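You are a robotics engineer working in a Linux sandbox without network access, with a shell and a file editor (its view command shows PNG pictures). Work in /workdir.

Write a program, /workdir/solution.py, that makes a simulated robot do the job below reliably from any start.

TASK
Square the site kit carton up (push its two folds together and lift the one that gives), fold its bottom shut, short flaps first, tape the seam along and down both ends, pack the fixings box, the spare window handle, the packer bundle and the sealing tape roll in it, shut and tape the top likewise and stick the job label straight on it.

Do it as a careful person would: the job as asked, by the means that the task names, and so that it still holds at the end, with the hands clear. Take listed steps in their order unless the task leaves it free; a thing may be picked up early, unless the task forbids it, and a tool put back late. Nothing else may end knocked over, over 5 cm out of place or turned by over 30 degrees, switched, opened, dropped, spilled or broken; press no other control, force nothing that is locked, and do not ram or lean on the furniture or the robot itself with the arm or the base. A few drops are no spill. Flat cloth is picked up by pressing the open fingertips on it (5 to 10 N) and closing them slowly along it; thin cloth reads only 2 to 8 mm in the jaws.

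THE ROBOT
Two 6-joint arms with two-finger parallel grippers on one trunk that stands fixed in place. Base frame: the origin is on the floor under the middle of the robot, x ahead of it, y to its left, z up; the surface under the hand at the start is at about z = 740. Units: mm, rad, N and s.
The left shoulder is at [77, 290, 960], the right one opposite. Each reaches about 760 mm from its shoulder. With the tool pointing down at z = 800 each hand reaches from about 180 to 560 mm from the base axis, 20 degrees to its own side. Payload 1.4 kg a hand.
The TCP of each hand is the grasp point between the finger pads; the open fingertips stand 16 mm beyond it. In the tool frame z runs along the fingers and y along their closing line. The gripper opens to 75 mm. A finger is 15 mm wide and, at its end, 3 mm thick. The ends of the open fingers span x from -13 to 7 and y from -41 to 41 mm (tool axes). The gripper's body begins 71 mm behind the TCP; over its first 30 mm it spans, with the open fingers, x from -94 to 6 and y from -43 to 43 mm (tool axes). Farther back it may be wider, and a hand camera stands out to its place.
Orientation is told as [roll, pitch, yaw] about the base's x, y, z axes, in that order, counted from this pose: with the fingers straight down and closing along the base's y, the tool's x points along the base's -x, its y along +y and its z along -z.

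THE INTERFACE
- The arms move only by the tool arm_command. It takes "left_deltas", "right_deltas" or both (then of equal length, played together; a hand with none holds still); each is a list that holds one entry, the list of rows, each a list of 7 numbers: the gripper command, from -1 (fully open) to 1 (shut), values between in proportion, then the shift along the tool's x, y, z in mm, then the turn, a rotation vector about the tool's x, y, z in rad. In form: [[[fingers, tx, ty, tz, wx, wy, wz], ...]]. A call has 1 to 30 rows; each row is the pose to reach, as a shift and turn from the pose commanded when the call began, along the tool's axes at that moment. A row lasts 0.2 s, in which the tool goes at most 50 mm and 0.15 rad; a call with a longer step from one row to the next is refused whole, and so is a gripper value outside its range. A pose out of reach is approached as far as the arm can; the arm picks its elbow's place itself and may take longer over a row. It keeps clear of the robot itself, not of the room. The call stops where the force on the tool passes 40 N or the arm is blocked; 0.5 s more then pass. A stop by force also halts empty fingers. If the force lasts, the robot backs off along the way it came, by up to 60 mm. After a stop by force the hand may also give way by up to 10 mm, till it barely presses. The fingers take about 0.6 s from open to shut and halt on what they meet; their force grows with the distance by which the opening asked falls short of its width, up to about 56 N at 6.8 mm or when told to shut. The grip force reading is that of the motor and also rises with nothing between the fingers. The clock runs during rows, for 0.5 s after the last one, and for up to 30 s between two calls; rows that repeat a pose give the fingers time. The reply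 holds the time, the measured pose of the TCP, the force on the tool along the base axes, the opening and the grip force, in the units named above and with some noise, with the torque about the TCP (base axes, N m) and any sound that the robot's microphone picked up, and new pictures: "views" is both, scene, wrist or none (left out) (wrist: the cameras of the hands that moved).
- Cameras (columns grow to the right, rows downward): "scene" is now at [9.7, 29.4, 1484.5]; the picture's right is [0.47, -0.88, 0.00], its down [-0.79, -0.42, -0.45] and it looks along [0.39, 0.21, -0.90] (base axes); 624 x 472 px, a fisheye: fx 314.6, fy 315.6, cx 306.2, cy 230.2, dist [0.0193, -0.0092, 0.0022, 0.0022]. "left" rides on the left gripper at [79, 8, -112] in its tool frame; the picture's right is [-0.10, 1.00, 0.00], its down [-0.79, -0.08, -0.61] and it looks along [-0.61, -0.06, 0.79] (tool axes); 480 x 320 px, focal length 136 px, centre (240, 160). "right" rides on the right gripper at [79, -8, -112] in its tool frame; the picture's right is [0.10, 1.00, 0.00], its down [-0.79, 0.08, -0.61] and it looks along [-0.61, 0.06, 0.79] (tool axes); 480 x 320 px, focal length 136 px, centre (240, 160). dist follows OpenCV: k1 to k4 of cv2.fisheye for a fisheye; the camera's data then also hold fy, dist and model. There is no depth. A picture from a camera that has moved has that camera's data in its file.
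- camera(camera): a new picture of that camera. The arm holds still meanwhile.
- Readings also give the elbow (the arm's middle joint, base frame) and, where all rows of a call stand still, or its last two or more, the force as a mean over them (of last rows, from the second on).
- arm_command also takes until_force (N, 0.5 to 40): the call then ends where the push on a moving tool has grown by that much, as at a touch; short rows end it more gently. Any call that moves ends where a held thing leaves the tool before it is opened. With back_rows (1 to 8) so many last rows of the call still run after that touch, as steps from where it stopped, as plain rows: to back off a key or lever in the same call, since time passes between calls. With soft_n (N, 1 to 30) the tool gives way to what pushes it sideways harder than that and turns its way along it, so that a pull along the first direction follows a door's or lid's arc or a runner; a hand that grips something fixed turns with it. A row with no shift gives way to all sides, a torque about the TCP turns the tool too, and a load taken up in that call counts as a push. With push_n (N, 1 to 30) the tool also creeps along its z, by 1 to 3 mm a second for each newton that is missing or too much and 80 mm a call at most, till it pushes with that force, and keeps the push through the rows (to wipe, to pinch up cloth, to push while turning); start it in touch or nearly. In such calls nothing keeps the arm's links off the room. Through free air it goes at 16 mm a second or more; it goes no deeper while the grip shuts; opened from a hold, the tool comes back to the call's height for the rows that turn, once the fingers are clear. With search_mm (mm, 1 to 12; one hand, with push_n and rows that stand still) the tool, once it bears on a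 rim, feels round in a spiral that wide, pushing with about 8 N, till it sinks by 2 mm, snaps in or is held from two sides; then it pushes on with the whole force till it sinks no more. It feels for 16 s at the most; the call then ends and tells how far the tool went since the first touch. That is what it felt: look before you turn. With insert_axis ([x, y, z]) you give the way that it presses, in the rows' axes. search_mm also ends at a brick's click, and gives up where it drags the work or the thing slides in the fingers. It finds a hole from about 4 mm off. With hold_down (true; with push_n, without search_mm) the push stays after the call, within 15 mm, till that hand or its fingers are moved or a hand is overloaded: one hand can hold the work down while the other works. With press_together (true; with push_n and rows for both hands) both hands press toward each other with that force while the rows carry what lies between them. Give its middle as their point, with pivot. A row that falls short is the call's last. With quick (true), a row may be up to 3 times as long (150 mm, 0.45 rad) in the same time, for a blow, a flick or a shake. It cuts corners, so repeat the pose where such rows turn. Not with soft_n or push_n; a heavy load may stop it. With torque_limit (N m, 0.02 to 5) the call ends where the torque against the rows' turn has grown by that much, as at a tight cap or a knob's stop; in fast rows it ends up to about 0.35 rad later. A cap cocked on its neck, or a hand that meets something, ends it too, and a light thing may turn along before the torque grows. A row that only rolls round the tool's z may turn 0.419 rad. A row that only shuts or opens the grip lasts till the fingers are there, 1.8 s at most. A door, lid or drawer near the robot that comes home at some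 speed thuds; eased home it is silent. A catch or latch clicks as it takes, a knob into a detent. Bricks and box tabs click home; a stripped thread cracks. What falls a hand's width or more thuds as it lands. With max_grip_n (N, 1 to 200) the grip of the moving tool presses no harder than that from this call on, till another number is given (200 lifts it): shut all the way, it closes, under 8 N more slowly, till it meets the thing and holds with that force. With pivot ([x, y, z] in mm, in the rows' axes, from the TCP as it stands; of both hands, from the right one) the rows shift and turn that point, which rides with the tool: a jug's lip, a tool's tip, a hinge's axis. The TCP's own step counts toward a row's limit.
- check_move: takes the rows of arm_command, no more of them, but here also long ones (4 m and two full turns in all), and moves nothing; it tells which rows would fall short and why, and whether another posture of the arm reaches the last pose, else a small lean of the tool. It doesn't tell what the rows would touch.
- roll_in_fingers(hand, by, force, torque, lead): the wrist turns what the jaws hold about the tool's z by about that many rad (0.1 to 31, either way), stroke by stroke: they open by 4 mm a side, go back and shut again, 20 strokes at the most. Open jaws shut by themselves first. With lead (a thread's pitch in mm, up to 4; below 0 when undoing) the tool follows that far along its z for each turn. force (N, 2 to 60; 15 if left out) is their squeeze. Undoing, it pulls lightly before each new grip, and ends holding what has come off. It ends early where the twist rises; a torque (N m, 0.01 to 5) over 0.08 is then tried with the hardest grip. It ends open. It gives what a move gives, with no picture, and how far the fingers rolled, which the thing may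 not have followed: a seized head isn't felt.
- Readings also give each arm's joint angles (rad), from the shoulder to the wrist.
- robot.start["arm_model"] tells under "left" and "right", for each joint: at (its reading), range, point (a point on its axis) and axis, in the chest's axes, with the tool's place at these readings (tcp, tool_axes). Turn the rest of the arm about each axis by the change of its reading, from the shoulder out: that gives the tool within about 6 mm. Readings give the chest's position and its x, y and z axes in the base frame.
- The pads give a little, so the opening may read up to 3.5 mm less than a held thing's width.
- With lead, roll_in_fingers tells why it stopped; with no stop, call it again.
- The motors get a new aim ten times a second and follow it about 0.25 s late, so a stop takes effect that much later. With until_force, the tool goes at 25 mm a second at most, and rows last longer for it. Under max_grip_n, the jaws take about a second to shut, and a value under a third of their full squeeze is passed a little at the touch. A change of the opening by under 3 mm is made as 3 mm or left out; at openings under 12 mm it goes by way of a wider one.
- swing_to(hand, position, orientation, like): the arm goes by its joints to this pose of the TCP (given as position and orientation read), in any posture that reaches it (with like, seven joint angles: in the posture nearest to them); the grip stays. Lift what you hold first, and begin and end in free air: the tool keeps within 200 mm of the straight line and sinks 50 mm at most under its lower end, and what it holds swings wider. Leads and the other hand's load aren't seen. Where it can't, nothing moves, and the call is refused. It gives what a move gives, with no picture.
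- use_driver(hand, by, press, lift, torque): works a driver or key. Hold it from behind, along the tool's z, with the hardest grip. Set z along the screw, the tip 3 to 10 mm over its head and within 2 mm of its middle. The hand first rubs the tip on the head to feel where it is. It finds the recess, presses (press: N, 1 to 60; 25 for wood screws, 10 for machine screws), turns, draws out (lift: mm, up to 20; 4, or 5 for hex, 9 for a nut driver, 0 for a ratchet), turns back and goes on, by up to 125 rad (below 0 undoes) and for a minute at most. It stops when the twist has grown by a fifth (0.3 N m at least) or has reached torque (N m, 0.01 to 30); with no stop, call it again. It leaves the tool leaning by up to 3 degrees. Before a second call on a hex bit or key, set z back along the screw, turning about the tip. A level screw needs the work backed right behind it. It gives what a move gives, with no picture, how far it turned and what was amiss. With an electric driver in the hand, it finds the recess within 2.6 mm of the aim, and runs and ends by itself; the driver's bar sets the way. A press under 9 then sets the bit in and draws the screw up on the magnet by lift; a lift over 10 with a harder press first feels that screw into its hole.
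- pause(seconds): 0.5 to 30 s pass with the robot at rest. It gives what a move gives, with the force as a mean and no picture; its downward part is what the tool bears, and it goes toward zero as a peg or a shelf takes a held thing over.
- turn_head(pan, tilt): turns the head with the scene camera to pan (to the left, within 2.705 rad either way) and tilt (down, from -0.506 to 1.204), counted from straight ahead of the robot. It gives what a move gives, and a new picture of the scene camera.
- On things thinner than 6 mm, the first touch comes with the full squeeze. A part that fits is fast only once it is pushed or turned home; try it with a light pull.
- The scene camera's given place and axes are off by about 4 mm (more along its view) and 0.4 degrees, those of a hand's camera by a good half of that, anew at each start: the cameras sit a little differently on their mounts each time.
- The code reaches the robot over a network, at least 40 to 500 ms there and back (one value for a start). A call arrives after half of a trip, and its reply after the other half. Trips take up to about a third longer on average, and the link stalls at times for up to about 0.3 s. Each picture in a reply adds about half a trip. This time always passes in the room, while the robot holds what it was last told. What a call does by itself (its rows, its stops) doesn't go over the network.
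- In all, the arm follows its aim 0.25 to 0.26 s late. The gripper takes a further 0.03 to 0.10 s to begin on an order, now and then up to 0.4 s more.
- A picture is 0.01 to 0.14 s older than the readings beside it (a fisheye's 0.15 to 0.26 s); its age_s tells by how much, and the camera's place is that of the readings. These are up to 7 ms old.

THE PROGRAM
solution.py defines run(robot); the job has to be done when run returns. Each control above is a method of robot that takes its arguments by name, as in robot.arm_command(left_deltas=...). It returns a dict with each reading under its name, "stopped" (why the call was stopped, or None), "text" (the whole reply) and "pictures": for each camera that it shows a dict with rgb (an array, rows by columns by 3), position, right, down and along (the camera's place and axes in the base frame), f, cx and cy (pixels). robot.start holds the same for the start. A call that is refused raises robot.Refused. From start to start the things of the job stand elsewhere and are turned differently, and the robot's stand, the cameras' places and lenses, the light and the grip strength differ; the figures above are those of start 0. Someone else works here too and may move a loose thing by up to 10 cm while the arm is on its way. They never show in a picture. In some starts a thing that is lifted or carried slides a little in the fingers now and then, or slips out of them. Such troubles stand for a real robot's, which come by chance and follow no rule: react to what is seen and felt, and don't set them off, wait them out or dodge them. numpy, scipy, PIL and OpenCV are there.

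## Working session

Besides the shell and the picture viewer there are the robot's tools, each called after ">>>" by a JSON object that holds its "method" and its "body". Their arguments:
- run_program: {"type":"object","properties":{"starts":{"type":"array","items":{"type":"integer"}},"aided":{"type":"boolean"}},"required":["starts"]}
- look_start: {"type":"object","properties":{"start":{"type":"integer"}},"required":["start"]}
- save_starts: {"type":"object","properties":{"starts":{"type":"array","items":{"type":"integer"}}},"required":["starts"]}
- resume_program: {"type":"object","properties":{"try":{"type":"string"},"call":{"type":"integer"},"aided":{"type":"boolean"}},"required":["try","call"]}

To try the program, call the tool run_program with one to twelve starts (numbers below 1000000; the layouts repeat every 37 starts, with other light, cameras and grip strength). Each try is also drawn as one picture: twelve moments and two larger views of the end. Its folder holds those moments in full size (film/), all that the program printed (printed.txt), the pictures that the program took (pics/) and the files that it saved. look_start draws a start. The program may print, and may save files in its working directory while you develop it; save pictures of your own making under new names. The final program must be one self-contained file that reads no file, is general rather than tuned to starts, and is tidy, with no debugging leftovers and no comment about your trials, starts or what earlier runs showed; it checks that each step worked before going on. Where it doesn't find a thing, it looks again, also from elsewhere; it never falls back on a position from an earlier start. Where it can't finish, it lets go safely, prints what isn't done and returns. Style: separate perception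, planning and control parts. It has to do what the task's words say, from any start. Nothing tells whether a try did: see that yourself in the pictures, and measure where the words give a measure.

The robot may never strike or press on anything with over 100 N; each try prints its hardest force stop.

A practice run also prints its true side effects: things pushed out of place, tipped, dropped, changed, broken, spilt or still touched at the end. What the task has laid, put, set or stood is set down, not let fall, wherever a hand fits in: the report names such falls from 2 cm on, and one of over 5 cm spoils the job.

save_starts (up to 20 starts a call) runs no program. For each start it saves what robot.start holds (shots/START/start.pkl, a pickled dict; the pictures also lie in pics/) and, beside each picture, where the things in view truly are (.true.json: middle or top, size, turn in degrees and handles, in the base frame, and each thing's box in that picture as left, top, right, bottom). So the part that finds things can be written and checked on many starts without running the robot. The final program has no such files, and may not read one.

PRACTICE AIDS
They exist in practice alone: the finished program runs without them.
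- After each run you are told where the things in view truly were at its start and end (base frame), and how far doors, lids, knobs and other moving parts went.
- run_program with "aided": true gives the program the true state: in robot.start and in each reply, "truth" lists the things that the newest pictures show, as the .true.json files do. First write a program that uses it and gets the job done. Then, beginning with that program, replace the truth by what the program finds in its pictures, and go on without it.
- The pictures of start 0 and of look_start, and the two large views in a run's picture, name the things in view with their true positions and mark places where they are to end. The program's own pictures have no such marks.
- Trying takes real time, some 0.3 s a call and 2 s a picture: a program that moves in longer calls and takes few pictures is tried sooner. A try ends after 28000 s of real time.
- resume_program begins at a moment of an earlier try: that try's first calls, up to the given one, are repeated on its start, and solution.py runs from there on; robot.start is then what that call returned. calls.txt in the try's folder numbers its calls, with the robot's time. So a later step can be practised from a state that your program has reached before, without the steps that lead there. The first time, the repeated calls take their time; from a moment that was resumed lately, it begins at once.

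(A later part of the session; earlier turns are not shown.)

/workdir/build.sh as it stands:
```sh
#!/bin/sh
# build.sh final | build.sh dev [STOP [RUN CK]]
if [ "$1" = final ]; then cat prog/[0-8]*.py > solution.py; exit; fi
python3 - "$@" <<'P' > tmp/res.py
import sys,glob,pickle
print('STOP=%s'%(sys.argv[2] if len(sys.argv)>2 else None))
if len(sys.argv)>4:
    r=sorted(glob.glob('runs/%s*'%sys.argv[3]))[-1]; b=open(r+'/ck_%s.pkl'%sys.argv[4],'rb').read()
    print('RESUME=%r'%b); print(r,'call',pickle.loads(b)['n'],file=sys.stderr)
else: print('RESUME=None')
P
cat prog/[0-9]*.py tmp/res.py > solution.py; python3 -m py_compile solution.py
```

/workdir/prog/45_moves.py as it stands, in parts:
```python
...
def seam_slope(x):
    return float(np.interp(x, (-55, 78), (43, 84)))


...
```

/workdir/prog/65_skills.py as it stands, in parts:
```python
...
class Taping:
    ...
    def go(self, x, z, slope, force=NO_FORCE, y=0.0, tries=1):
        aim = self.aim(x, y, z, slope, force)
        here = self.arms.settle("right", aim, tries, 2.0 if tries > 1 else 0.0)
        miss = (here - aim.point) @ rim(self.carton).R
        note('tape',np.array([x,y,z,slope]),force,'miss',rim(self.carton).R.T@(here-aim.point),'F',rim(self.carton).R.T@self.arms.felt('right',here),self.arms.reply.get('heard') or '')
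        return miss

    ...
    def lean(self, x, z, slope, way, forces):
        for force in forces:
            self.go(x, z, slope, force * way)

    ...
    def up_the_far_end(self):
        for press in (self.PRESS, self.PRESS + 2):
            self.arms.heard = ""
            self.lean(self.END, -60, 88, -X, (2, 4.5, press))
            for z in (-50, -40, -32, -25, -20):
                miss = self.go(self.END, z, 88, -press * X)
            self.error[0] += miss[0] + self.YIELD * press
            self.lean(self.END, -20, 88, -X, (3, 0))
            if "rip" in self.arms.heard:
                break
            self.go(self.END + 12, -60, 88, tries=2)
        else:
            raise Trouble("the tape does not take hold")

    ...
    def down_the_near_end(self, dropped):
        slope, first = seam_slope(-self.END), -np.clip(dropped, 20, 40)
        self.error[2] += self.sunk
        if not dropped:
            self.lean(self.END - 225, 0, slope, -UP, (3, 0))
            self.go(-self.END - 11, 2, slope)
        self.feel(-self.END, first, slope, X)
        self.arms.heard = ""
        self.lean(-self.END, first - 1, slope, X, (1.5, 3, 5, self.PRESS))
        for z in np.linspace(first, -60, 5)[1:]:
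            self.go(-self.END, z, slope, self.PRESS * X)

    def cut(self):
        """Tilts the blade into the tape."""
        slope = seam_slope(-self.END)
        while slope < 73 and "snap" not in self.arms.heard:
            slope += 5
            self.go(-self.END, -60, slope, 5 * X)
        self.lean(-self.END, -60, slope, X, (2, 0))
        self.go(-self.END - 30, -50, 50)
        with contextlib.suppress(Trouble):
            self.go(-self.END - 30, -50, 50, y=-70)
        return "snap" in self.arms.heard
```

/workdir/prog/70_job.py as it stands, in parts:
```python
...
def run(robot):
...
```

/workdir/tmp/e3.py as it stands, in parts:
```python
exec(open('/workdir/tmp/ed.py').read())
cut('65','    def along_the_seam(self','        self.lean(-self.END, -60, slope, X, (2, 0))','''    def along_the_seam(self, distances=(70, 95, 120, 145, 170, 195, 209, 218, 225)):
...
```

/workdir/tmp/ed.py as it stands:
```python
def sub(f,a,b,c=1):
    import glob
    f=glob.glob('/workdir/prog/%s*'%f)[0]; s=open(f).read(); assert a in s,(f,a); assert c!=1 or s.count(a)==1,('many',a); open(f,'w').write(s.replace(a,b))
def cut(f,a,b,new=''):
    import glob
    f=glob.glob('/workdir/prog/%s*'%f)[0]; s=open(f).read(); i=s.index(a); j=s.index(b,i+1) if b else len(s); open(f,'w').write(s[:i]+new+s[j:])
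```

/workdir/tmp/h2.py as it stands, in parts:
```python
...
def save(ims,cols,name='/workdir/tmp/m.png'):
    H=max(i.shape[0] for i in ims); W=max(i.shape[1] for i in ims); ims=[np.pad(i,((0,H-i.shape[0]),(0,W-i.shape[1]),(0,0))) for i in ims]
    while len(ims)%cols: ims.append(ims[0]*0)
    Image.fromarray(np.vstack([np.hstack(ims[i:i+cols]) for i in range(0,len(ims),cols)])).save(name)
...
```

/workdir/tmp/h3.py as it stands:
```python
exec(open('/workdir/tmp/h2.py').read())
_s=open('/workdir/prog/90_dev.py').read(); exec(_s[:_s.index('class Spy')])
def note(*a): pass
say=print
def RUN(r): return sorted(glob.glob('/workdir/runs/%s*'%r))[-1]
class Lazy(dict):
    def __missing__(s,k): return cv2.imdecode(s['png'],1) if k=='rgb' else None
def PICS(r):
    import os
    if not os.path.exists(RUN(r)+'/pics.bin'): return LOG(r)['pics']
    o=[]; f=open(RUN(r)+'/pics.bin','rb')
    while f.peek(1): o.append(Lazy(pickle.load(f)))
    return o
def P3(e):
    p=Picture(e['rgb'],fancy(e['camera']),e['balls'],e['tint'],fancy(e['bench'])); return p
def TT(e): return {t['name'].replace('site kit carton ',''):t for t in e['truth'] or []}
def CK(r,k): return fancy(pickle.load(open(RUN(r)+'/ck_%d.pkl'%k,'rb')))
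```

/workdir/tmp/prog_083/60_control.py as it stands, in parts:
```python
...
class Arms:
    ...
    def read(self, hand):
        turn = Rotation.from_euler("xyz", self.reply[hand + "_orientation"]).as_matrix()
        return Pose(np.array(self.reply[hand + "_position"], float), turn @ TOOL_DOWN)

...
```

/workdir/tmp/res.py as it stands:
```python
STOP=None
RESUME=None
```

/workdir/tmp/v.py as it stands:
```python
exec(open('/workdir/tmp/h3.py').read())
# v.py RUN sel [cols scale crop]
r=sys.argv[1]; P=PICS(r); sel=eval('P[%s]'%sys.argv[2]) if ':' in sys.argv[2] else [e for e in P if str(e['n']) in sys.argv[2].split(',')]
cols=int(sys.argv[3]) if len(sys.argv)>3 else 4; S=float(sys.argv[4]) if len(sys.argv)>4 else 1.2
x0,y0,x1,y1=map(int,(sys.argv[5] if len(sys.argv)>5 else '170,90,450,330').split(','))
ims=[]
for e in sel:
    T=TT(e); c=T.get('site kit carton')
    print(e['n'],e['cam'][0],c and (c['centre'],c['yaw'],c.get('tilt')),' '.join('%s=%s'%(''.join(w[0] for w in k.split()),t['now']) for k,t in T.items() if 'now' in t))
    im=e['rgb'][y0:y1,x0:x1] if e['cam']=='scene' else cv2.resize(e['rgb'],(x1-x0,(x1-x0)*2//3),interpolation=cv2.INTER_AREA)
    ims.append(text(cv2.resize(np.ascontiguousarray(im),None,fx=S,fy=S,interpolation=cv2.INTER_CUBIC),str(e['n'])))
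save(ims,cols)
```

```bash
cd /workdir && cat > tmp/e4.py <<'EOF'
exec(open('/workdir/tmp/ed.py').read())
sub('65','''        self.arms.heard = ""
        self.lean(-self.END, first - 1''','''        self.lean(-self.END, first - 1''')
sub('65','''        slope = seam_slope(-self.END)
        while slope < 73 and "snap" not in self.arms.heard:
            slope += 5
            self.go(-self.END, -60, slope, 5 * X)
''','''        self.arms.heard = ""
        for slope in range(48, 74, 5):
            self.go(-self.END, -60, slope, 5 * X)
            if "snap" in self.arms.heard:
                break
''')
EOF
python3 tmp/e4.py; sed -n '/^def tape_share/,/^def /p' prog/40_camera.py; grep -h "taped" runs/083_start40[25]/notes.txt runs/083_start385/notes.txt; ls runs/083_start405 runs/083_start405/film
```

```text
def tape_share(picture, carton):
    """The share of the seam, and of the strip down the near end, that has the tape's deeper orange."""
    def share(places):
        rows = np.array([[point(rim(carton), x, y, z) for y in (-10, 10, -48, 48)] for x, z in places])
        rgb = sample(picture.rgb / picture.tint, picture.camera.project(rows))
        paleness = rgb[..., 2] / (rgb[..., 0] + 1e-3)
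        return np.mean(paleness[:, :2].max(1) < 0.92 * paleness[:, 2:].mean(1))

    return share((x, CARD) for x in range(-100, 101, 10)), share((-TO_END, z) for z in range(-26, -13, 3))


def find_label(picture, frame):
#286 taped 0.19 0.00 [88.  88.  52.3 52.8]
#452 taped 1.00 1.00 [90.  90.  89.9 89.7]
#735 taped 0.19 0.00 [88.  88.  52.5 52.8]
#884 taped 1.00 1.00 [90.  90.  90.  89.8]
#295 taped 0.19 0.00 [88.  88.  52.  53.1]
#464 taped 1.00 1.00 [90.  90.  90.1 89.8]
#774 taped 0.19 0.00 [88.  88.  53.1 52.6]
#922 taped 1.00 1.00 [90.  90.  90.  89.9]
#295 taped 0.19 0.00 [88.  88.  51.5 52.4]
#471 taped 1.00 1.00 [90.  90.  89.8 89.9]
#741 taped 0.19 0.20 [88.  88.  52.3 52.4]
#886 taped 1.00 1.00 [90.  90.  89.8 89.9]
runs/083_start405:
calls.txt
ck_0.pkl
ck_1.pkl
ck_10.pkl
ck_11.pkl
ck_12.pkl
ck_13.pkl
ck_14.pkl
ck_15.pkl
ck_16.pkl
ck_17.pkl
ck_18.pkl
ck_2.pkl
ck_3.pkl
ck_4.pkl
ck_5.pkl
ck_6.pkl
ck_7.pkl
ck_8.pkl
ck_9.pkl
film
film.png
log.pkl
notes.txt
pics
pics.bin
printed.txt
solution.py

runs/083_start405/film:
00_0s.png
01_1151s.png
02_1444s.png
03_1725s.png
04_1894s.png
05_1986s.png
06_2081s.png
07_2170s.png
08_2250s.png
09_2366s.png
10_2425s.png
11_2470s.png
```

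```bash
cd /workdir && python3 - <<'EOF'
exec(open('/workdir/tmp/h3.py').read())
from PIL import Image
ims=[]
for r,n in (('083_start405',922),('083_start402',884),('083_start385',886)):
    import subprocess
    subprocess.run(f'python3 tmp/v.py {r} {n} 1 2.5 190,130,400,330',shell=True,capture_output=True)
    ims.append(np.array(Image.open('tmp/m.png').convert('RGB')))
Image.fromarray(np.hstack(ims)).save('tmp/m.png')
EOF
```

```text
(no output)
```

View /workdir/tmp/m.png

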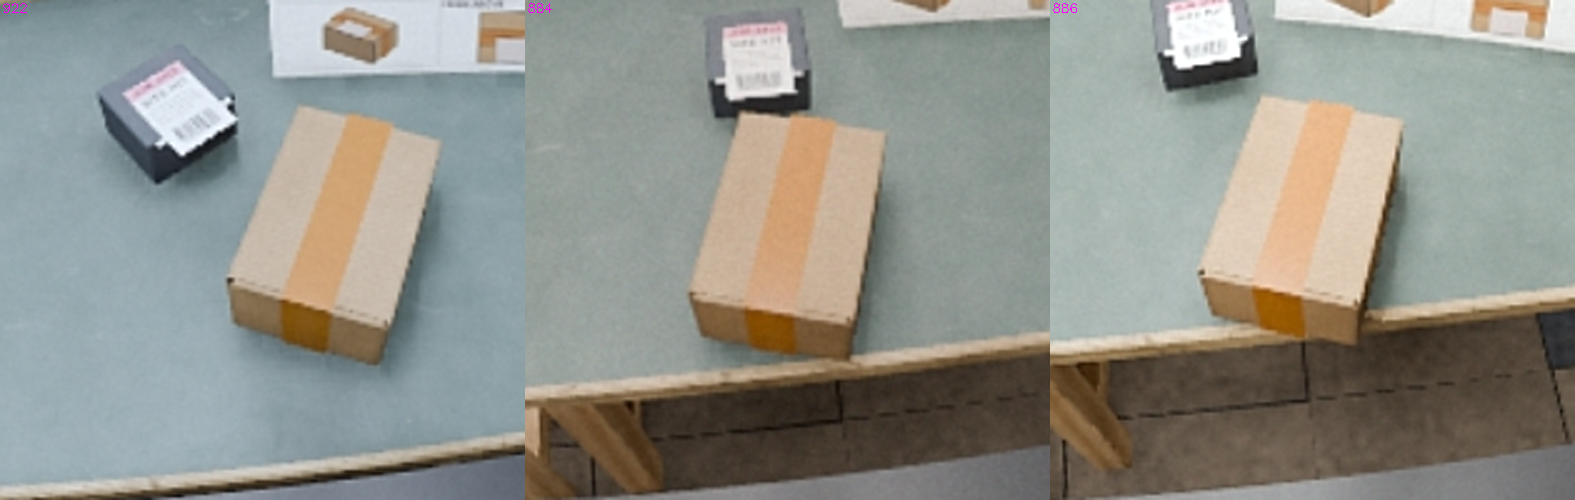

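```bash
cd /workdir
./build.sh dev && python3 -c "import ast;ast.parse(open('solution.py').read())"
```

```text
(no output)
```

>>> {"method": "run_program", "body": {"starts": [415,438,435,436,419,411,426,442,428,431,439,412]}}

```text
start 415: the program ran to its end; ended at 2636 s after 1231 calls; force stops 0; side effects: site carton back top is still touched; site carton front top is still touched; site gun is still touched; picture: runs/084_start415/film.png
truly, at the start (base frame, mm): site kit carton middle [397.0, -279.0, 742.0], turned -66.0 degrees; fixings box middle [409.0, -76.0, 756.0], turned -4.0 degrees; site kit carton inside top [359.0, -296.0, 818.0], turned -66.0 degrees; spare window handle middle [449.0, 60.0, 749.0], turned 95.0 degrees; packer bundle middle [594.0, 82.0, 752.0], turned -109.0 degrees; sealing tape roll middle [363.0, 79.0, 750.0], turned -78.0 degrees; job label middle [550.0, -71.0, 815.0], turned -103.0 degrees; site kit carton back bottom flap middle [379.0, -451.0, 751.0], turned to 0.0 degrees (shut 90.0, open 0.0); site kit carton front bottom flap middle [318.0, -314.0, 742.0], turned to 0.0 degrees (shut 90.0, open 0.0); site kit carton left bottom flap middle [308.0, -280.0, 748.0], turned to 0.0 degrees (shut 90.0, open 0.0); site kit carton back wall middle [458.0, -416.0, 751.0], turned to 178.0 degrees (shut 90.0, open 0.0); site kit carton left wall middle [383.0, -247.0, 748.0], turned to 2.0 degrees (shut 90.0, open 0.0); site kit carton back top flap middle [537.0, -382.0, 751.0], turned to 0.0 degrees (shut 90.0, open 0.0); site kit carton front top flap middle [477.0, -244.0, 742.0], turned to 0.0 degrees (shut 90.0, open 0.0); site kit carton left top flap middle [459.0, -214.0, 748.0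], turned to 0.0 degrees (shut 90.0, open 0.0); red tape gun middle [501.0, -683.0, 769.0], turned 33.0 degrees
truly, at the end (base frame, mm): site kit carton middle [398.0, 41.0, 790.0], turned 162.0 degrees; site kit carton inside top [422.0, 114.0, 748.0], turned 162.0 degrees; sealing tape roll middle [424.0, 90.0, 789.0], turned -98.0 degrees; job label middle [550.0, -71.0, 815.0], turned -103.0 degrees; site kit carton back top flap middle [434.0, 151.0, 845.0], turned to 80.1 degrees (shut 90.0, open 0.0); site kit carton front top flap middle [410.0, 77.0, 844.0], turned to 81.0 degrees (shut 90.0, open 0.0); site kit carton right top flap middle [352.0, 136.0, 832.0], turned to 93.6 degrees (shut 90.0, open 0.0); red tape gun middle [575.0, 54.0, 986.0], turned -30.0 degrees; site kit carton left top flap middle [492.0, 91.0, 835.0], turned to 89.1 degrees (shut 90.0, open 0.0); site kit carton back wall middle [445.0, 187.0, 790.0], turned to 90.2 degrees (shut 90.0, open 0.0); site kit carton right wall middle [315.0, 148.0, 790.0], turned to 89.8 degrees (shut 90.0, open 0.0); label feeder middle [575.0, -76.0, 777.0], turned -103.0 degrees
truly, parts that move: site kit carton back bottom flap turns from 90 (shut) to 0 (open) degrees: 0 at the start, -11.1 to 90.4 on the way, 90 at the end; site kit carton front bottom flap turns from 90 (shut) to 0 (open) degrees: 0 at the start, 0 to 90.4 on the way, 90.2 at the end; site kit carton left bottom flap turns from 90 (shut) to 0 (open) degrees: 0 at the start, 0 to 148.7 on the way, 89.7 at the end; site kit carton back wall turns from 90 (shut) to 0 (open) degrees: 178 at the start, 45 to 178 on the way, 90.2 at the end; site kit carton left wall turns from 90 (shut) to 0 (open) degrees: 2 at the start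, 2 to 135 on the way, 89.7 at the end; site kit carton back top flap turns from 90 (shut) to 0 (open) degrees: 0 at the start, -1.4 to 89.6 on the way, 80.1 at the end; site kit carton front top flap turns from 90 (shut) to 0 (open) degrees: 0 at the start, -0.7 to 90.3 on the way, 81 at the end; site kit carton left top flap turns from 90 (shut) to 0 (open) degrees: 0 at the start, 0 to 135.9 on the way, 89.1 at the end
#471 TROUBLE the tape is not cut
#723 TROUBLE stopped in row 4 (left hand): the held thing left the tool; the commanded pose is now the measured one
#991 TROUBLE stopped in row 5 (right hand): the arm was blocked; the commanded pose is now the measured one
#1083 TROUBLE stopped in row 5 (right hand): the arm was blocked; the commanded pose is now the measured one
#1143 TROUBLE the right hand feels nothing where it should
#1231 TROUBLE stopped in row 5 (right hand): the arm was blocked; the commanded pose is now the measured one
#1231 FAILED in 14 tape the top Trouble('stopped in row 5 (right hand): the arm was blocked; the commanded pose is now the measured one')
  File "solution.py", line 3026, in attempt

start 438: the program ran to its end; ended at 2515 s after 1086 calls; force stops 0; side effects: none; picture: runs/084_start438/film.png
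truly, at the start (base frame, mm): fixings box middle [289.0, 47.0, 756.0], turned -141.0 degrees; site kit carton inside top [387.0, -312.0, 818.0], turned 7.0 degrees; spare window handle middle [406.0, 17.0, 749.0], turned -105.0 degrees; packer bundle middle [365.0, 251.0, 752.0], turned -37.0 degrees; sealing tape roll middle [484.0, 147.0, 750.0], turned -176.0 degrees; job label middle [545.0, 13.0, 815.0], turned -91.0 degrees; site kit carton left wall middle [348.0, -274.0, 748.0], turned to 2.0 degrees (shut 90.0, open 0.0); site kit carton left top flap middle [338.0, -192.0, 748.0], turned to 0.0 degrees (shut 90.0, open 0.0); site kit carton left bottom flap middle [357.0, -356.0, 748.0], turned to 0.0 degrees (shut 90.0, open 0.0); site kit carton front top flap middle [373.0, -184.0, 742.0], turned to 0.0 degrees (shut 90.0, open 0.0); site kit carton front bottom flap middle [392.0, -356.0, 742.0], turned to 0.0 degrees (shut 90.0, open 0.0); site kit carton back wall middle [531.0, -253.0, 751.0], turned to 178.0 degrees (shut 90.0, open 0.0); site kit carton back top flap middle [522.0, -167.0, 751.0], turned to 0.0 degrees (shut 90.0, open 0.0); site kit carton back bottom flap middle [541.0, -339.0, 751.0], turned to 0.0 degrees (shut 90.0, open 0.0); site kit carton right top flap middle [557.0, -167.0, 744.0], turned to -0.0 degrees (shut 90.0, open 0.0); red tape gun middle [474.0, -513.0, 769.0], turned 22.0 degrees
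truly, at the end (base frame, mm): sealing tape roll middle [428.0, -151.0, 789.0], turned 164.0 degrees; job label middle [444.0, -96.0, 840.0], turned -113.0 degrees; red tape gun middle [472.0, -513.0, 769.0], turned 22.0 degrees
truly, parts that move: site kit carton left wall turns from 90 (shut) to 0 (open) degrees: 2 at the start, 2 to 135 on the way, 89.3 at the end; site kit carton left top flap turns from 90 (shut) to 0 (open) degrees: 0 at the start, -2.2 to 144.2 on the way, 89.8 at the end; site kit carton left bottom flap turns from 90 (shut) to 0 (open) degrees: 0 at the start, 0 to 144.3 on the way, 89.7 at the end; site kit carton front top flap turns from 90 (shut) to 0 (open) degrees: 0 at the start, 0 to 90.3 on the way, 90.1 at the end; site kit carton front bottom flap turns from 90 (shut) to 0 (open) degrees: 0 at the start, 0 to 90.3 on the way, 90 at the end; site kit carton back wall turns from 90 (shut) to 0 (open) degrees: 178 at the start, 45 to 178 on the way, 90.7 at the end; site kit carton back top flap turns from 90 (shut) to 0 (open) degrees: 0 at the start, -0.5 to 90.1 on the way, 90.1 at the end; site kit carton back bottom flap turns from 90 (shut) to 0 (open) degrees: 0 at the start, -4.3 to 90.1 on the way, 90 at the end
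#984 TROUBLE the right hand falls short (joint 4 at its end (1 is at the shoulder))
#1086 ended after 18 put the tape gun back

start 435: the program ran to its end; ended at 2283 s after 957 calls; force stops 0; side effects: none; picture: runs/084_start435/film.png
truly, at the start (base frame, mm): fixings box middle [412.0, -11.0, 756.0], turned 13.0 degrees; site kit carton inside top [431.0, -185.0, 818.0], turned -128.0 degrees; spare window handle middle [592.0, 187.0, 749.0], turned 28.0 degrees; packer bundle middle [449.0, 184.0, 752.0], turned 68.0 degrees; sealing tape roll middle [348.0, 73.0, 750.0], turned -93.0 degrees; job label middle [580.0, 21.0, 815.0], turned -94.0 degrees; site kit carton back bottom flap middle [303.0, -276.0, 751.0], turned to 0.0 degrees (shut 90.0, open 0.0); site kit carton front bottom flap middle [396.0, -158.0, 742.0], turned to 0.0 degrees (shut 90.0, open 0.0); site kit carton back wall middle [371.0, -329.0, 751.0], turned to 178.0 degrees (shut 90.0, open 0.0); site kit carton left bottom flap middle [421.0, -133.0, 748.0], turned to 0.0 degrees (shut 90.0, open 0.0); site kit carton left wall middle [485.0, -184.0, 748.0], turned to 2.0 degrees (shut 90.0, open 0.0); site kit carton back top flap middle [439.0, -382.0, 751.0], turned to 0.0 degrees (shut 90.0, open 0.0); site kit carton left top flap middle [550.0, -235.0, 748.0], turned to 0.0 degrees (shut 90.0, open 0.0); label feeder middle [606.0, 20.0, 777.0], turned -94.0 degrees
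truly, at the end (base frame, mm): sealing tape roll middle [432.0, -135.0, 789.0], turned -114.0 degrees; job label middle [444.0, -86.0, 840.0], turned -114.0 degrees; red tape gun middle [455.0, -626.0, 769.0], turned 34.0 degrees
truly, parts that move: site kit carton back bottom flap turns from 90 (shut) to 0 (open) degrees: 0 at the start, -8.1 to 90.3 on the way, 90 at the end; site kit carton front bottom flap turns from 90 (shut) to 0 (open) degrees: 0 at the start, -1.7 to 90.3 on the way, 90 at the end; site kit carton back wall turns from 90 (shut) to 0 (open) degrees: 178 at the start, 45 to 178 on the way, 90.5 at the end; site kit carton left bottom flap turns from 90 (shut) to 0 (open) degrees: 0 at the start, 0 to 148.5 on the way, 89.7 at the end; site kit carton left wall turns from 90 (shut) to 0 (open) degrees: 2 at the start, 2 to 135 on the way, 87.5 at the end; site kit carton back top flap turns from 90 (shut) to 0 (open) degrees: 0 at the start, -0.8 to 90.2 on the way, 90.2 at the end; site kit carton left top flap turns from 90 (shut) to 0 (open) degrees: 0 at the start, 0 to 144.2 on the way, 89.9 at the end; site kit carton right bottom flap turns from 90 (shut) to 0 (open) degrees: -0 at the start, -0 to 148.4 on the way, 89.7 at the end
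#957 ended after 18 put the tape gun back

start 436: the program ran to its end; ended at 2068 s after 901 calls; force stops 0; side effects: none; picture: runs/084_start436/film.png
truly, at the start (base frame, mm): site kit carton middle [410.0, -272.0, 742.0], turned -107.0 degrees; fixings box middle [479.0, -46.0, 756.0], turned -129.0 degrees; site kit carton inside top [370.0, -260.0, 818.0], turned -107.0 degrees; spare window handle middle [545.0, 111.0, 749.0], turned 95.0 degrees; packer bundle middle [376.0, 198.0, 752.0], turned -55.0 degrees; sealing tape roll middle [390.0, 93.0, 750.0], turned 63.0 degrees; job label middle [601.0, -63.0, 815.0], turned -71.0 degrees; site kit carton left bottom flap middle [342.0, -214.0, 748.0], turned to 0.0 degrees (shut 90.0, open 0.0); site kit carton front bottom flap middle [328.0, -246.0, 742.0], turned to 0.0 degrees (shut 90.0, open 0.0); site kit carton left wall middle [420.0, -239.0, 748.0], turned to 2.0 degrees (shut 90.0, open 0.0); site kit carton back bottom flap middle [283.0, -389.0, 751.0], turned to 0.0 degrees (shut 90.0, open 0.0); site kit carton back wall middle [365.0, -415.0, 751.0], turned to 178.0 degrees (shut 90.0, open 0.0); site kit carton left top flap middle [499.0, -263.0, 748.0], turned to 0.0 degrees (shut 90.0, open 0.0); site kit carton front top flap middle [492.0, -298.0, 742.0], turned to 0.0 degrees (shut 90.0, open 0.0); site kit carton back top flap middle [448.0, -441.0, 751.0], turned to 0.0 degrees (shut 90.0, open 0.0); label feeder middle [625.0, -54.0, 777.0], turned -71.0 degrees
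truly, at the end (base frame, mm): site kit carton middle [415.0, 20.0, 790.0], turned 162.0 degrees; site kit carton inside top [439.0, 93.0, 748.0], turned 162.0 degrees; sealing tape roll middle [437.0, 71.0, 789.0], turned 46.0 degrees; job label middle [452.0, 132.0, 840.0], turned -109.0 degrees; red tape gun middle [423.0, -651.0, 769.0], turned 13.0 degrees
truly, parts that move: site kit carton left bottom flap turns from 90 (shut) to 0 (open) degrees: 0 at the start, 0 to 148.3 on the way, 89.7 at the end; site kit carton front bottom flap turns from 90 (shut) to 0 (open) degrees: 0 at the start, -0.3 to 90.3 on the way, 90.1 at the end; site kit carton left wall turns from 90 (shut) to 0 (open) degrees: 2 at the start, 2 to 135 on the way, 87.9 at the end; site kit carton back bottom flap turns from 90 (shut) to 0 (open) degrees: 0 at the start, -8.1 to 90.3 on the way, 90.1 at the end; site kit carton back wall turns from 90 (shut) to 0 (open) degrees: 178 at the start, 45 to 178 on the way, 90.5 at the end; site kit carton left top flap turns from 90 (shut) to 0 (open) degrees: 0 at the start, -2.2 to 144.2 on the way, 89.8 at the end; site kit carton front top flap turns from 90 (shut) to 0 (open) degrees: 0 at the start, 0 to 90.3 on the way, 90.1 at the end; site kit carton back top flap turns from 90 (shut) to 0 (open) degrees: 0 at the start, -0.5 to 89.8 on the way, 89.7 at the end
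#901 ended after 18 put the tape gun back

start 419: the program ran to its end; ended at 2206 s after 1008 calls; force stops 0; side effects: none; picture: runs/084_start419/film.png
truly, at the start (base frame, mm): site kit carton middle [463.0, -283.0, 742.0], turned -80.0 degrees; fixings box middle [353.0, -49.0, 756.0], turned 21.0 degrees; site kit carton inside top [422.0, -291.0, 818.0], turned -80.0 degrees; spare window handle middle [605.0, 141.0, 749.0], turned 126.0 degrees; packer bundle middle [340.0, 84.0, 752.0], turned 73.0 degrees; sealing tape roll middle [458.0, 164.0, 750.0], turned 55.0 degrees; job label middle [617.0, -18.0, 815.0], turned -89.0 degrees; site kit carton left bottom flap middle [376.0, -264.0, 748.0], turned to 0.0 degrees (shut 90.0, open 0.0); site kit carton front bottom flap middle [378.0, -299.0, 742.0], turned to 0.0 degrees (shut 90.0, open 0.0); site kit carton left wall middle [457.0, -249.0, 748.0], turned to 2.0 degrees (shut 90.0, open 0.0); site kit carton back bottom flap middle [405.0, -446.0, 751.0], turned to 0.0 degrees (shut 90.0, open 0.0); site kit carton left top flap middle [538.0, -234.0, 748.0], turned to 0.0 degrees (shut 90.0, open 0.0); site kit carton back wall middle [490.0, -431.0, 751.0], turned to 178.0 degrees (shut 90.0, open 0.0); site kit carton front top flap middle [548.0, -268.0, 742.0], turned to 0.0 degrees (shut 90.0, open 0.0); site kit carton back top flap middle [575.0, -415.0, 751.0], turned to 0.0 degrees (shut 90.0, open 0.0)
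truly, at the end (base frame, mm): site kit carton middle [399.0, 26.0, 790.0], turned 163.0 degrees; fixings box middle [406.0, 75.0, 763.0], turned -15.0 degrees; site kit carton inside top [422.0, 100.0, 748.0], turned 163.0 degrees; sealing tape roll middle [419.0, 81.0, 789.0], turned 40.0 degrees; job label middle [432.0, 137.0, 840.0], turned -108.0 degrees; red tape gun middle [438.0, -635.0, 769.0], turned 1.0 degrees
truly, parts that move: site kit carton left bottom flap turns from 90 (shut) to 0 (open) degrees: 0 at the start, 0 to 144.9 on the way, 89.7 at the end; site kit carton front bottom flap turns from 90 (shut) to 0 (open) degrees: 0 at the start, 0 to 90.3 on the way, 90 at the end; site kit carton left wall turns from 90 (shut) to 0 (open) degrees: 2 at the start, 2 to 134.8 on the way, 87.5 at the end; site kit carton back bottom flap turns from 90 (shut) to 0 (open) degrees: 0 at the start, -10 to 90 on the way, 89.8 at the end; site kit carton left top flap turns from 90 (shut) to 0 (open) degrees: 0 at the start, -0.9 to 144.2 on the way, 89.8 at the end; site kit carton back wall turns from 90 (shut) to 0 (open) degrees: 178 at the start, 45.2 to 178 on the way, 90.7 at the end; site kit carton front top flap turns from 90 (shut) to 0 (open) degrees: 0 at the start, -0.3 to 90.3 on the way, 90.1 at the end; site kit carton back top flap turns from 90 (shut) to 0 (open) degrees: 0 at the start, 0 to 90.1 on the way, 90 at the end
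#178 TROUBLE stopped in row 16 (right hand): the arm was blocked; the commanded pose is now the measured one
#1008 ended after 18 put the tape gun back

start 411: the program ran to its end; ended at 1918 s after 788 calls; force stops 0; side effects: none; picture: runs/084_start411/film.png
truly, at the start (base frame, mm): fixings box middle [346.0, 26.0, 756.0], turned 19.0 degrees; site kit carton inside top [485.0, -124.0, 818.0], turned -83.0 degrees; spare window handle middle [453.0, 103.0, 749.0], turned -98.0 degrees; packer bundle middle [586.0, 239.0, 752.0], turned -13.0 degrees; sealing tape roll middle [355.0, 289.0, 750.0], turned 1.0 degrees; job label middle [600.0, 111.0, 815.0], turned -115.0 degrees; site kit carton front bottom flap middle [441.0, -130.0, 742.0], turned to 0.0 degrees (shut 90.0, open 0.0); site kit carton left bottom flap middle [441.0, -94.0, 748.0], turned to 0.0 degrees (shut 90.0, open 0.0); site kit carton back bottom flap middle [459.0, -278.0, 751.0], turned to 0.0 degrees (shut 90.0, open 0.0); site kit carton left wall middle [523.0, -84.0, 748.0], turned to 2.0 degrees (shut 90.0, open 0.0); site kit carton back wall middle [545.0, -268.0, 751.0], turned to 178.0 degrees (shut 90.0, open 0.0); site kit carton left top flap middle [605.0, -75.0, 748.0], turned to 0.0 degrees (shut 90.0, open 0.0); site kit carton back top flap middle [631.0, -258.0, 751.0], turned to 0.0 degrees (shut 90.0, open 0.0); label feeder middle [624.0, 100.0, 777.0], turned -115.0 degrees; red tape gun middle [433.0, -556.0, 769.0], turned 12.0 degrees
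truly, at the end (base frame, mm): site kit carton middle [408.0, -4.0, 790.0], turned 131.0 degrees; fixings box middle [439.0, 36.0, 763.0], turned -44.0 degrees; site kit carton inside top [466.0, 46.0, 748.0], turned 131.0 degrees; packer bundle middle [531.0, 55.0, 759.0], turned -49.0 degrees; sealing tape roll middle [454.0, 34.0, 789.0], turned -47.0 degrees; job label middle [600.0, 111.0, 815.0], turned -115.0 degrees
truly, parts that move: site kit carton front bottom flap turns from 90 (shut) to 0 (open) degrees: 0 at the start, -2.4 to 90.3 on the way, 90.1 at the end; site kit carton left bottom flap turns from 90 (shut) to 0 (open) degrees: 0 at the start, 0 to 145 on the way, 89.7 at the end; site kit carton back bottom flap turns from 90 (shut) to 0 (open) degrees: 0 at the start, -10.1 to 90.2 on the way, 90 at the end; site kit carton left wall turns from 90 (shut) to 0 (open) degrees: 2 at the start, 2 to 135 on the way, 87.5 at the end; site kit carton back wall turns from 90 (shut) to 0 (open) degrees: 178 at the start, 45 to 178 on the way, 90.6 at the end; site kit carton left top flap turns from 90 (shut) to 0 (open) degrees: 0 at the start, -2 to 143.9 on the way, 87.6 at the end; site kit carton back top flap turns from 90 (shut) to 0 (open) degrees: 0 at the start, -0.4 to 85.7 on the way, 40 at the end; site kit carton front top flap turns from 90 (shut) to 0 (open) degrees: 0 at the start, -1.3 to 90.3 on the way, 53.1 at the end
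#397 TROUBLE stopped in row 24 (right hand): the held thing left the tool; the commanded pose is now the measured one
#727 TROUBLE the right hand feels nothing where it should
#768 TROUBLE stopped in row 8 (right hand): the held thing left the tool; the commanded pose is now the measured one
#781 TROUBLE the tape gun is not seen
#788 TROUBLE the tape gun is not seen
#788 FAILED in 14 tape the top Trouble('the tape gun is not seen')
  File "solution.py", line 3026, in attempt

start 426: the program ran to its end; ended at 2656 s after 989 calls; force stops 0; side effects: none; picture: runs/084_start426/film.png
truly, at the start (base frame, mm): fixings box middle [320.0, 32.0, 756.0], turned 101.0 degrees; site kit carton inside top [436.0, -133.0, 818.0], turned -83.0 degrees; spare window handle middle [341.0, 286.0, 749.0], turned -62.0 degrees; packer bundle middle [444.0, 168.0, 752.0], turned 90.0 degrees; sealing tape roll middle [317.0, 154.0, 750.0], turned 122.0 degrees; job label middle [583.0, 152.0, 815.0], turned -63.0 degrees; site kit carton left bottom flap middle [392.0, -104.0, 748.0], turned to 0.0 degrees (shut 90.0, open 0.0); site kit carton front bottom flap middle [393.0, -139.0, 742.0], turned to 0.0 degrees (shut 90.0, open 0.0); site kit carton left wall middle [474.0, -93.0, 748.0], turned to 2.0 degrees (shut 90.0, open 0.0); site kit carton back bottom flap middle [412.0, -288.0, 751.0], turned to 0.0 degrees (shut 90.0, open 0.0); label feeder middle [606.0, 163.0, 777.0], turned -63.0 degrees; site kit carton left top flap middle [555.0, -82.0, 748.0], turned to 0.0 degrees (shut 90.0, open 0.0); site kit carton back wall middle [498.0, -276.0, 751.0], turned to 178.0 degrees (shut 90.0, open 0.0)
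truly, at the end (base frame, mm): sealing tape roll middle [434.0, -138.0, 789.0], turned -154.0 degrees; job label middle [449.0, -87.0, 840.0], turned -117.0 degrees; red tape gun middle [413.0, -461.0, 769.0], turned -3.0 degrees
truly, parts that move: site kit carton left bottom flap turns from 90 (shut) to 0 (open) degrees: 0 at the start, 0 to 144.5 on the way, 89.7 at the end; site kit carton front bottom flap turns from 90 (shut) to 0 (open) degrees: 0 at the start, 0 to 90.3 on the way, 89.9 at the end; site kit carton left wall turns from 90 (shut) to 0 (open) degrees: 2 at the start, 2 to 135 on the way, 89.3 at the end; site kit carton back bottom flap turns from 90 (shut) to 0 (open) degrees: 0 at the start, -8.9 to 90 on the way, 90 at the end; site kit carton left top flap turns from 90 (shut) to 0 (open) degrees: 0 at the start, 0 to 144.2 on the way, 87.5 at the end; site kit carton back wall turns from 90 (shut) to 0 (open) degrees: 178 at the start, 45 to 178 on the way, 90.7 at the end; site kit carton back top flap turns from 90 (shut) to 0 (open) degrees: 0 at the start, -0.3 to 89.7 on the way, 89.7 at the end; site kit carton front top flap turns from 90 (shut) to 0 (open) degrees: 0 at the start, -0.9 to 90.3 on the way, 90 at the end
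#89 TROUBLE the sealing tape roll is not in the jaws
#97 TROUBLE the sealing tape roll has been moved
#989 ended after 18 put the tape gun back

start 442: the program ran to its end; ended at 2535 s after 1044 calls; force stops 0; side effects: none; picture: runs/084_start442/film.png
truly, at the start (base frame, mm): site kit carton middle [472.0, -229.0, 742.0], turned -84.0 degrees; fixings box middle [257.0, -43.0, 756.0], turned 49.0 degrees; site kit carton inside top [430.0, -234.0, 818.0], turned -84.0 degrees; spare window handle middle [475.0, 5.0, 749.0], turned -101.0 degrees; packer bundle middle [390.0, 11.0, 752.0], turned -75.0 degrees; sealing tape roll middle [311.0, 131.0, 750.0], turned 166.0 degrees; job label middle [599.0, 43.0, 815.0], turned -57.0 degrees; site kit carton front bottom flap middle [386.0, -238.0, 742.0], turned to 0.0 degrees (shut 90.0, open 0.0); site kit carton left bottom flap middle [387.0, -203.0, 748.0], turned to 0.0 degrees (shut 90.0, open 0.0); site kit carton back bottom flap middle [401.0, -387.0, 751.0], turned to 0.0 degrees (shut 90.0, open 0.0); site kit carton left wall middle [469.0, -195.0, 748.0], turned to 2.0 degrees (shut 90.0, open 0.0); site kit carton back wall middle [487.0, -379.0, 751.0], turned to 178.0 degrees (shut 90.0, open 0.0); site kit carton left top flap middle [551.0, -186.0, 748.0], turned to 0.0 degrees (shut 90.0, open 0.0); site kit carton front top flap middle [558.0, -221.0, 742.0], turned to 0.0 degrees (shut 90.0, open 0.0); site kit carton back top flap middle [573.0, -370.0, 751.0], turned to 0.0 degrees (shut 90.0, open 0.0); red tape gun middle [391.0, -570.0, 769.0], turned 5.0 degrees
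truly, at the end (base frame, mm): site kit carton middle [371.0, -227.0, 790.0], turned 155.0 degrees; fixings box middle [377.0, -188.0, 763.0], turned -14.0 degrees; sealing tape roll middle [400.0, -177.0, 789.0], turned 141.0 degrees; job label middle [423.0, -127.0, 840.0], turned -118.0 degrees; red tape gun middle [391.0, -576.0, 769.0], turned 5.0 degrees
truly, parts that move: site kit carton front bottom flap turns from 90 (shut) to 0 (open) degrees: 0 at the start, -1.1 to 90.3 on the way, 90 at the end; site kit carton left bottom flap turns from 90 (shut) to 0 (open) degrees: 0 at the start, 0 to 148.4 on the way, 89.7 at the end; site kit carton back bottom flap turns from 90 (shut) to 0 (open) degrees: 0 at the start, -9.5 to 89.9 on the way, 89.9 at the end; site kit carton left wall turns from 90 (shut) to 0 (open) degrees: 2 at the start, 2 to 135 on the way, 89.4 at the end; site kit carton back wall turns from 90 (shut) to 0 (open) degrees: 178 at the start, 45 to 178 on the way, 90.6 at the end; site kit carton left top flap turns from 90 (shut) to 0 (open) degrees: 0 at the start, -2 to 141.6 on the way, 89.7 at the end; site kit carton front top flap turns from 90 (shut) to 0 (open) degrees: 0 at the start, 0 to 90.3 on the way, 90 at the end; site kit carton back top flap turns from 90 (shut) to 0 (open) degrees: 0 at the start, -0.4 to 89.7 on the way, 89.7 at the end
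#1044 ended after 18 put the tape gun back

start 428: the program ran to its end; ended at 2318 s after 1011 calls; force stops 0; side effects: none; picture: runs/084_start428/film.png
truly, at the start (base frame, mm): site kit carton middle [420.0, -68.0, 742.0], turned -81.0 degrees; fixings box middle [409.0, 126.0, 756.0], turned -31.0 degrees; site kit carton inside top [379.0, -74.0, 818.0], turned -81.0 degrees; spare window handle middle [474.0, 331.0, 749.0], turned -150.0 degrees; packer bundle middle [291.0, 135.0, 752.0], turned -106.0 degrees; sealing tape roll middle [282.0, 337.0, 750.0], turned -82.0 degrees; job label middle [567.0, 182.0, 815.0], turned -75.0 degrees; site kit carton left bottom flap middle [333.0, -45.0, 748.0], turned to 0.0 degrees (shut 90.0, open 0.0); site kit carton front bottom flap middle [335.0, -81.0, 742.0], turned to 0.0 degrees (shut 90.0, open 0.0); site kit carton left wall middle [415.0, -33.0, 748.0], turned to 2.0 degrees (shut 90.0, open 0.0); site kit carton back bottom flap middle [358.0, -229.0, 751.0], turned to 0.0 degrees (shut 90.0, open 0.0); site kit carton left top flap middle [496.0, -20.0, 748.0], turned to 0.0 degrees (shut 90.0, open 0.0); site kit carton back wall middle [443.0, -216.0, 751.0], turned to 178.0 degrees (shut 90.0, open 0.0); site kit carton back top flap middle [529.0, -202.0, 751.0], turned to 0.0 degrees (shut 90.0, open 0.0); label feeder middle [593.0, 188.0, 777.0], turned -75.0 degrees
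truly, at the end (base frame, mm): site kit carton middle [400.0, -115.0, 790.0], turned 161.0 degrees; sealing tape roll middle [422.0, -59.0, 789.0], turned -140.0 degrees; job label middle [434.0, -9.0, 840.0], turned -111.0 degrees
truly, parts that move: site kit carton left bottom flap turns from 90 (shut) to 0 (open) degrees: 0 at the start, 0 to 149.9 on the way, 89.7 at the end; site kit carton front bottom flap turns from 90 (shut) to 0 (open) degrees: 0 at the start, -2.4 to 90.4 on the way, 90 at the end; site kit carton left wall turns from 90 (shut) to 0 (open) degrees: 2 at the start, 2 to 135 on the way, 89.6 at the end; site kit carton back bottom flap turns from 90 (shut) to 0 (open) degrees: 0 at the start, -10.9 to 90.1 on the way, 90 at the end; site kit carton left top flap turns from 90 (shut) to 0 (open) degrees: 0 at the start, -1.5 to 142.3 on the way, 86.9 at the end; site kit carton back wall turns from 90 (shut) to 0 (open) degrees: 178 at the start, 45 to 178 on the way, 90.4 at the end; site kit carton back top flap turns from 90 (shut) to 0 (open) degrees: 0 at the start, -0.2 to 89.9 on the way, 89.9 at the end; site kit carton front top flap turns from 90 (shut) to 0 (open) degrees: 0 at the start, -0.6 to 90.3 on the way, 90 at the end
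#284 TROUBLE stopped in row 5 (right hand): the held thing left the tool; the commanded pose is now the measured one
#1011 ended after 18 put the tape gun back

start 431: the program ran to its end; ended at 2285 s after 944 calls; force stops 0; side effects: none; picture: runs/084_start431/film.png
truly, at the start (base frame, mm): site kit carton middle [509.0, -178.0, 742.0], turned -79.0 degrees; fixings box middle [340.0, 43.0, 756.0], turned 2.0 degrees; site kit carton inside top [468.0, -187.0, 818.0], turned -79.0 degrees; spare window handle middle [470.0, 42.0, 749.0], turned -65.0 degrees; packer bundle middle [404.0, 283.0, 752.0], turned 176.0 degrees; sealing tape roll middle [388.0, 173.0, 750.0], turned 147.0 degrees; job label middle [635.0, 47.0, 815.0], turned -68.0 degrees; site kit carton left bottom flap middle [421.0, -160.0, 748.0], turned to 0.0 degrees (shut 90.0, open 0.0); site kit carton front bottom flap middle [425.0, -195.0, 742.0], turned to 0.0 degrees (shut 90.0, open 0.0); site kit carton back bottom flap middle [454.0, -342.0, 751.0], turned to 0.0 degrees (shut 90.0, open 0.0); site kit carton left wall middle [502.0, -144.0, 748.0], turned to 2.0 degrees (shut 90.0, open 0.0); site kit carton back wall middle [539.0, -325.0, 751.0], turned to 178.0 degrees (shut 90.0, open 0.0); site kit carton left top flap middle [583.0, -128.0, 748.0], turned to 0.0 degrees (shut 90.0, open 0.0); site kit carton front top flap middle [594.0, -161.0, 742.0], turned to 0.0 degrees (shut 90.0, open 0.0); site kit carton back top flap middle [623.0, -308.0, 751.0], turned to 0.0 degrees (shut 90.0, open 0.0)
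truly, at the end (base frame, mm): sealing tape roll middle [448.0, -99.0, 789.0], turned 144.0 degrees; job label middle [446.0, -46.0, 840.0], turned -94.0 degrees
truly, parts that move: site kit carton left bottom flap turns from 90 (shut) to 0 (open) degrees: 0 at the start, 0 to 148.5 on the way, 89.7 at the end; site kit carton front bottom flap turns from 90 (shut) to 0 (open) degrees: 0 at the start, -1 to 90.3 on the way, 90 at the end; site kit carton back bottom flap turns from 90 (shut) to 0 (open) degrees: 0 at the start, -8.8 to 90.1 on the way, 90 at the end; site kit carton left wall turns from 90 (shut) to 0 (open) degrees: 2 at the start, 2 to 135 on the way, 87.6 at the end; site kit carton back wall turns from 90 (shut) to 0 (open) degrees: 178 at the start, 45 to 178 on the way, 90.5 at the end; site kit carton left top flap turns from 90 (shut) to 0 (open) degrees: 0 at the start, -2 to 143.6 on the way, 87.1 at the end; site kit carton front top flap turns from 90 (shut) to 0 (open) degrees: 0 at the start, 0 to 90.3 on the way, 90 at the end; site kit carton back top flap turns from 90 (shut) to 0 (open) degrees: 0 at the start, -0.7 to 90.3 on the way, 90.2 at the end
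#944 ended after 18 put the tape gun back

start 439: the program ran to its end; ended at 2447 s after 961 calls; force stops 0; side effects: none; picture: runs/084_start439/film.png
truly, at the start (base frame, mm): site kit carton middle [480.0, -275.0, 742.0], turned -90.0 degrees; fixings box middle [364.0, -96.0, 756.0], turned -55.0 degrees; site kit carton inside top [438.0, -275.0, 818.0], turned -90.0 degrees; spare window handle middle [568.0, 81.0, 749.0], turned -89.0 degrees; packer bundle middle [670.0, -123.0, 752.0], turned 2.0 degrees; sealing tape roll middle [416.0, 151.0, 750.0], turned 18.0 degrees; job label middle [660.0, -20.0, 815.0], turned -90.0 degrees; site kit carton left bottom flap middle [398.0, -240.0, 748.0], turned to 0.0 degrees (shut 90.0, open 0.0); site kit carton front bottom flap middle [394.0, -275.0, 742.0], turned to 0.0 degrees (shut 90.0, open 0.0); site kit carton left wall middle [480.0, -240.0, 748.0], turned to 2.0 degrees (shut 90.0, open 0.0); site kit carton back bottom flap middle [394.0, -425.0, 751.0], turned to 0.0 degrees (shut 90.0, open 0.0); site kit carton back wall middle [480.0, -425.0, 751.0], turned to 178.0 degrees (shut 90.0, open 0.0); site kit carton left top flap middle [562.0, -240.0, 748.0], turned to 0.0 degrees (shut 90.0, open 0.0); site kit carton front top flap middle [566.0, -275.0, 742.0], turned to 0.0 degrees (shut 90.0, open 0.0); site kit carton back top flap middle [566.0, -425.0, 751.0], turned to 0.0 degrees (shut 90.0, open 0.0); label feeder middle [686.0, -20.0, 777.0], turned -90.0 degrees
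truly, at the end (base frame, mm): site kit carton middle [408.0, -117.0, 790.0], turned 164.0 degrees; fixings box middle [415.0, -70.0, 763.0], turned -15.0 degrees; sealing tape roll middle [424.0, -65.0, 789.0], turned 1.0 degrees; job label middle [440.0, -13.0, 840.0], turned -108.0 degrees
truly, parts that move: site kit carton left bottom flap turns from 90 (shut) to 0 (open) degrees: 0 at the start, 0 to 150.1 on the way, 89.7 at the end; site kit carton front bottom flap turns from 90 (shut) to 0 (open) degrees: 0 at the start, -0.1 to 90.3 on the way, 90.1 at the end; site kit carton left wall turns from 90 (shut) to 0 (open) degrees: 2 at the start, 2 to 135 on the way, 87.6 at the end; site kit carton back bottom flap turns from 90 (shut) to 0 (open) degrees: 0 at the start, -8.5 to 89.8 on the way, 89.8 at the end; site kit carton back wall turns from 90 (shut) to 0 (open) degrees: 178 at the start, 45 to 178 on the way, 90.6 at the end; site kit carton left top flap turns from 90 (shut) to 0 (open) degrees: 0 at the start, -0.2 to 144.2 on the way, 89.7 at the end; site kit carton front top flap turns from 90 (shut) to 0 (open) degrees: 0 at the start, -0.1 to 90.3 on the way, 90 at the end; site kit carton back top flap turns from 90 (shut) to 0 (open) degrees: 0 at the start, -0.8 to 89.9 on the way, 89.9 at the end
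#961 ended after 18 put the tape gun back

start 412: the program ran to its end; ended at 2796 s after 966 calls; force stops 1, the hardest at 44 N; side effects: none; picture: runs/084_start412/film.png
truly, at the start (base frame, mm): site kit carton middle [382.0, -248.0, 742.0], turned -77.0 degrees; fixings box middle [411.0, -39.0, 756.0], turned 141.0 degrees; site kit carton inside top [341.0, -257.0, 818.0], turned -77.0 degrees; spare window handle middle [551.0, -175.0, 749.0], turned 98.0 degrees; packer bundle middle [267.0, 79.0, 752.0], turned -84.0 degrees; sealing tape roll middle [445.0, 68.0, 750.0], turned 118.0 degrees; job label middle [581.0, 73.0, 815.0], turned -110.0 degrees; site kit carton left bottom flap middle [294.0, -232.0, 748.0], turned to 0.0 degrees (shut 90.0, open 0.0); site kit carton front bottom flap middle [298.0, -267.0, 742.0], turned to 0.0 degrees (shut 90.0, open 0.0); site kit carton left wall middle [374.0, -214.0, 748.0], turned to 2.0 degrees (shut 90.0, open 0.0); site kit carton left top flap middle [454.0, -195.0, 748.0], turned to 0.0 degrees (shut 90.0, open 0.0); site kit carton back bottom flap middle [331.0, -413.0, 751.0], turned to 0.0 degrees (shut 90.0, open 0.0); site kit carton front top flap middle [466.0, -229.0, 742.0], turned to 0.0 degrees (shut 90.0, open 0.0); site kit carton back wall middle [415.0, -394.0, 751.0], turned to 178.0 degrees (shut 90.0, open 0.0); site kit carton back top flap middle [499.0, -375.0, 751.0], turned to 0.0 degrees (shut 90.0, open 0.0)
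truly, at the end (base frame, mm): site kit carton middle [387.0, -99.0, 790.0], turned 159.0 degrees; fixings box middle [397.0, -54.0, 763.0], turned 160.0 degrees; spare window handle middle [403.0, 5.0, 756.0], turned -21.0 degrees; packer bundle middle [466.0, 0.0, 759.0], turned -21.0 degrees; sealing tape roll middle [411.0, -51.0, 789.0], turned -17.0 degrees; job label middle [581.0, 73.0, 815.0], turned -110.0 degrees; site kit carton back wall middle [437.0, 47.0, 790.0], turned to 92.5 degrees (shut 90.0, open 0.0); site kit carton back top flap middle [436.0, 46.0, 876.0], turned to 0.6 degrees (shut 90.0, open 0.0); site kit carton front top flap middle [388.0, -99.0, 876.0], turned to 1.0 degrees (shut 90.0, open 0.0); site kit carton back bottom flap middle [423.0, 11.0, 742.0], turned to 89.9 degrees (shut 90.0, open 0.0); site kit carton front bottom flap middle [401.0, -63.0, 742.0], turned to 89.9 degrees (shut 90.0, open 0.0); site kit carton right top flap middle [343.0, 2.0, 840.0], turned to 81.9 degrees (shut 90.0, open 0.0); site kit carton left top flap middle [480.0, -54.0, 836.0], turned to 86.7 degrees (shut 90.0, open 0.0); site kit carton right wall middle [308.0, 14.0, 790.0], turned to 87.5 degrees (shut 90.0, open 0.0); site kit carton left bottom flap middle [480.0, -54.0, 746.0], turned to 89.7 degrees (shut 90.0, open 0.0); label feeder middle [605.0, 64.0, 777.0], turned -110.0 degrees
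truly, parts that move: site kit carton left bottom flap turns from 90 (shut) to 0 (open) degrees: 0 at the start, -1.1 to 144.7 on the way, 89.7 at the end; site kit carton front bottom flap turns from 90 (shut) to 0 (open) degrees: 0 at the start, -2.3 to 90.3 on the way, 89.9 at the end; site kit carton left wall turns from 90 (shut) to 0 (open) degrees: 2 at the start, 2 to 133.6 on the way, 87.6 at the end; site kit carton left top flap turns from 90 (shut) to 0 (open) degrees: 0 at the start, -0.1 to 143.1 on the way, 86.7 at the end; site kit carton back bottom flap turns from 90 (shut) to 0 (open) degrees: 0 at the start, -9 to 90.3 on the way, 89.9 at the end; site kit carton front top flap turns from 90 (shut) to 0 (open) degrees: 0 at the start, 0 to 5 on the way, 1 at the end; site kit carton back wall turns from 90 (shut) to 0 (open) degrees: 178 at the start, 46.4 to 178 on the way, 92.5 at the end; site kit carton back top flap turns from 90 (shut) to 0 (open) degrees: 0 at the start, 0 to 3.5 on the way, 0.6 at the end
#540 TROUBLE stopped in row 9 (left hand): the held thing left the tool; the commanded pose is now the measured one
#795 TROUBLE the carton does not get to its place
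#852 TROUBLE the carton does not get to its place
#909 TROUBLE the carton does not get to its place
#966 TROUBLE the carton does not get to its place
#966 FAILED in 13 fold the top long flaps Trouble('the carton does not get to its place')
  File "solution.py", line 3026, in attempt
```

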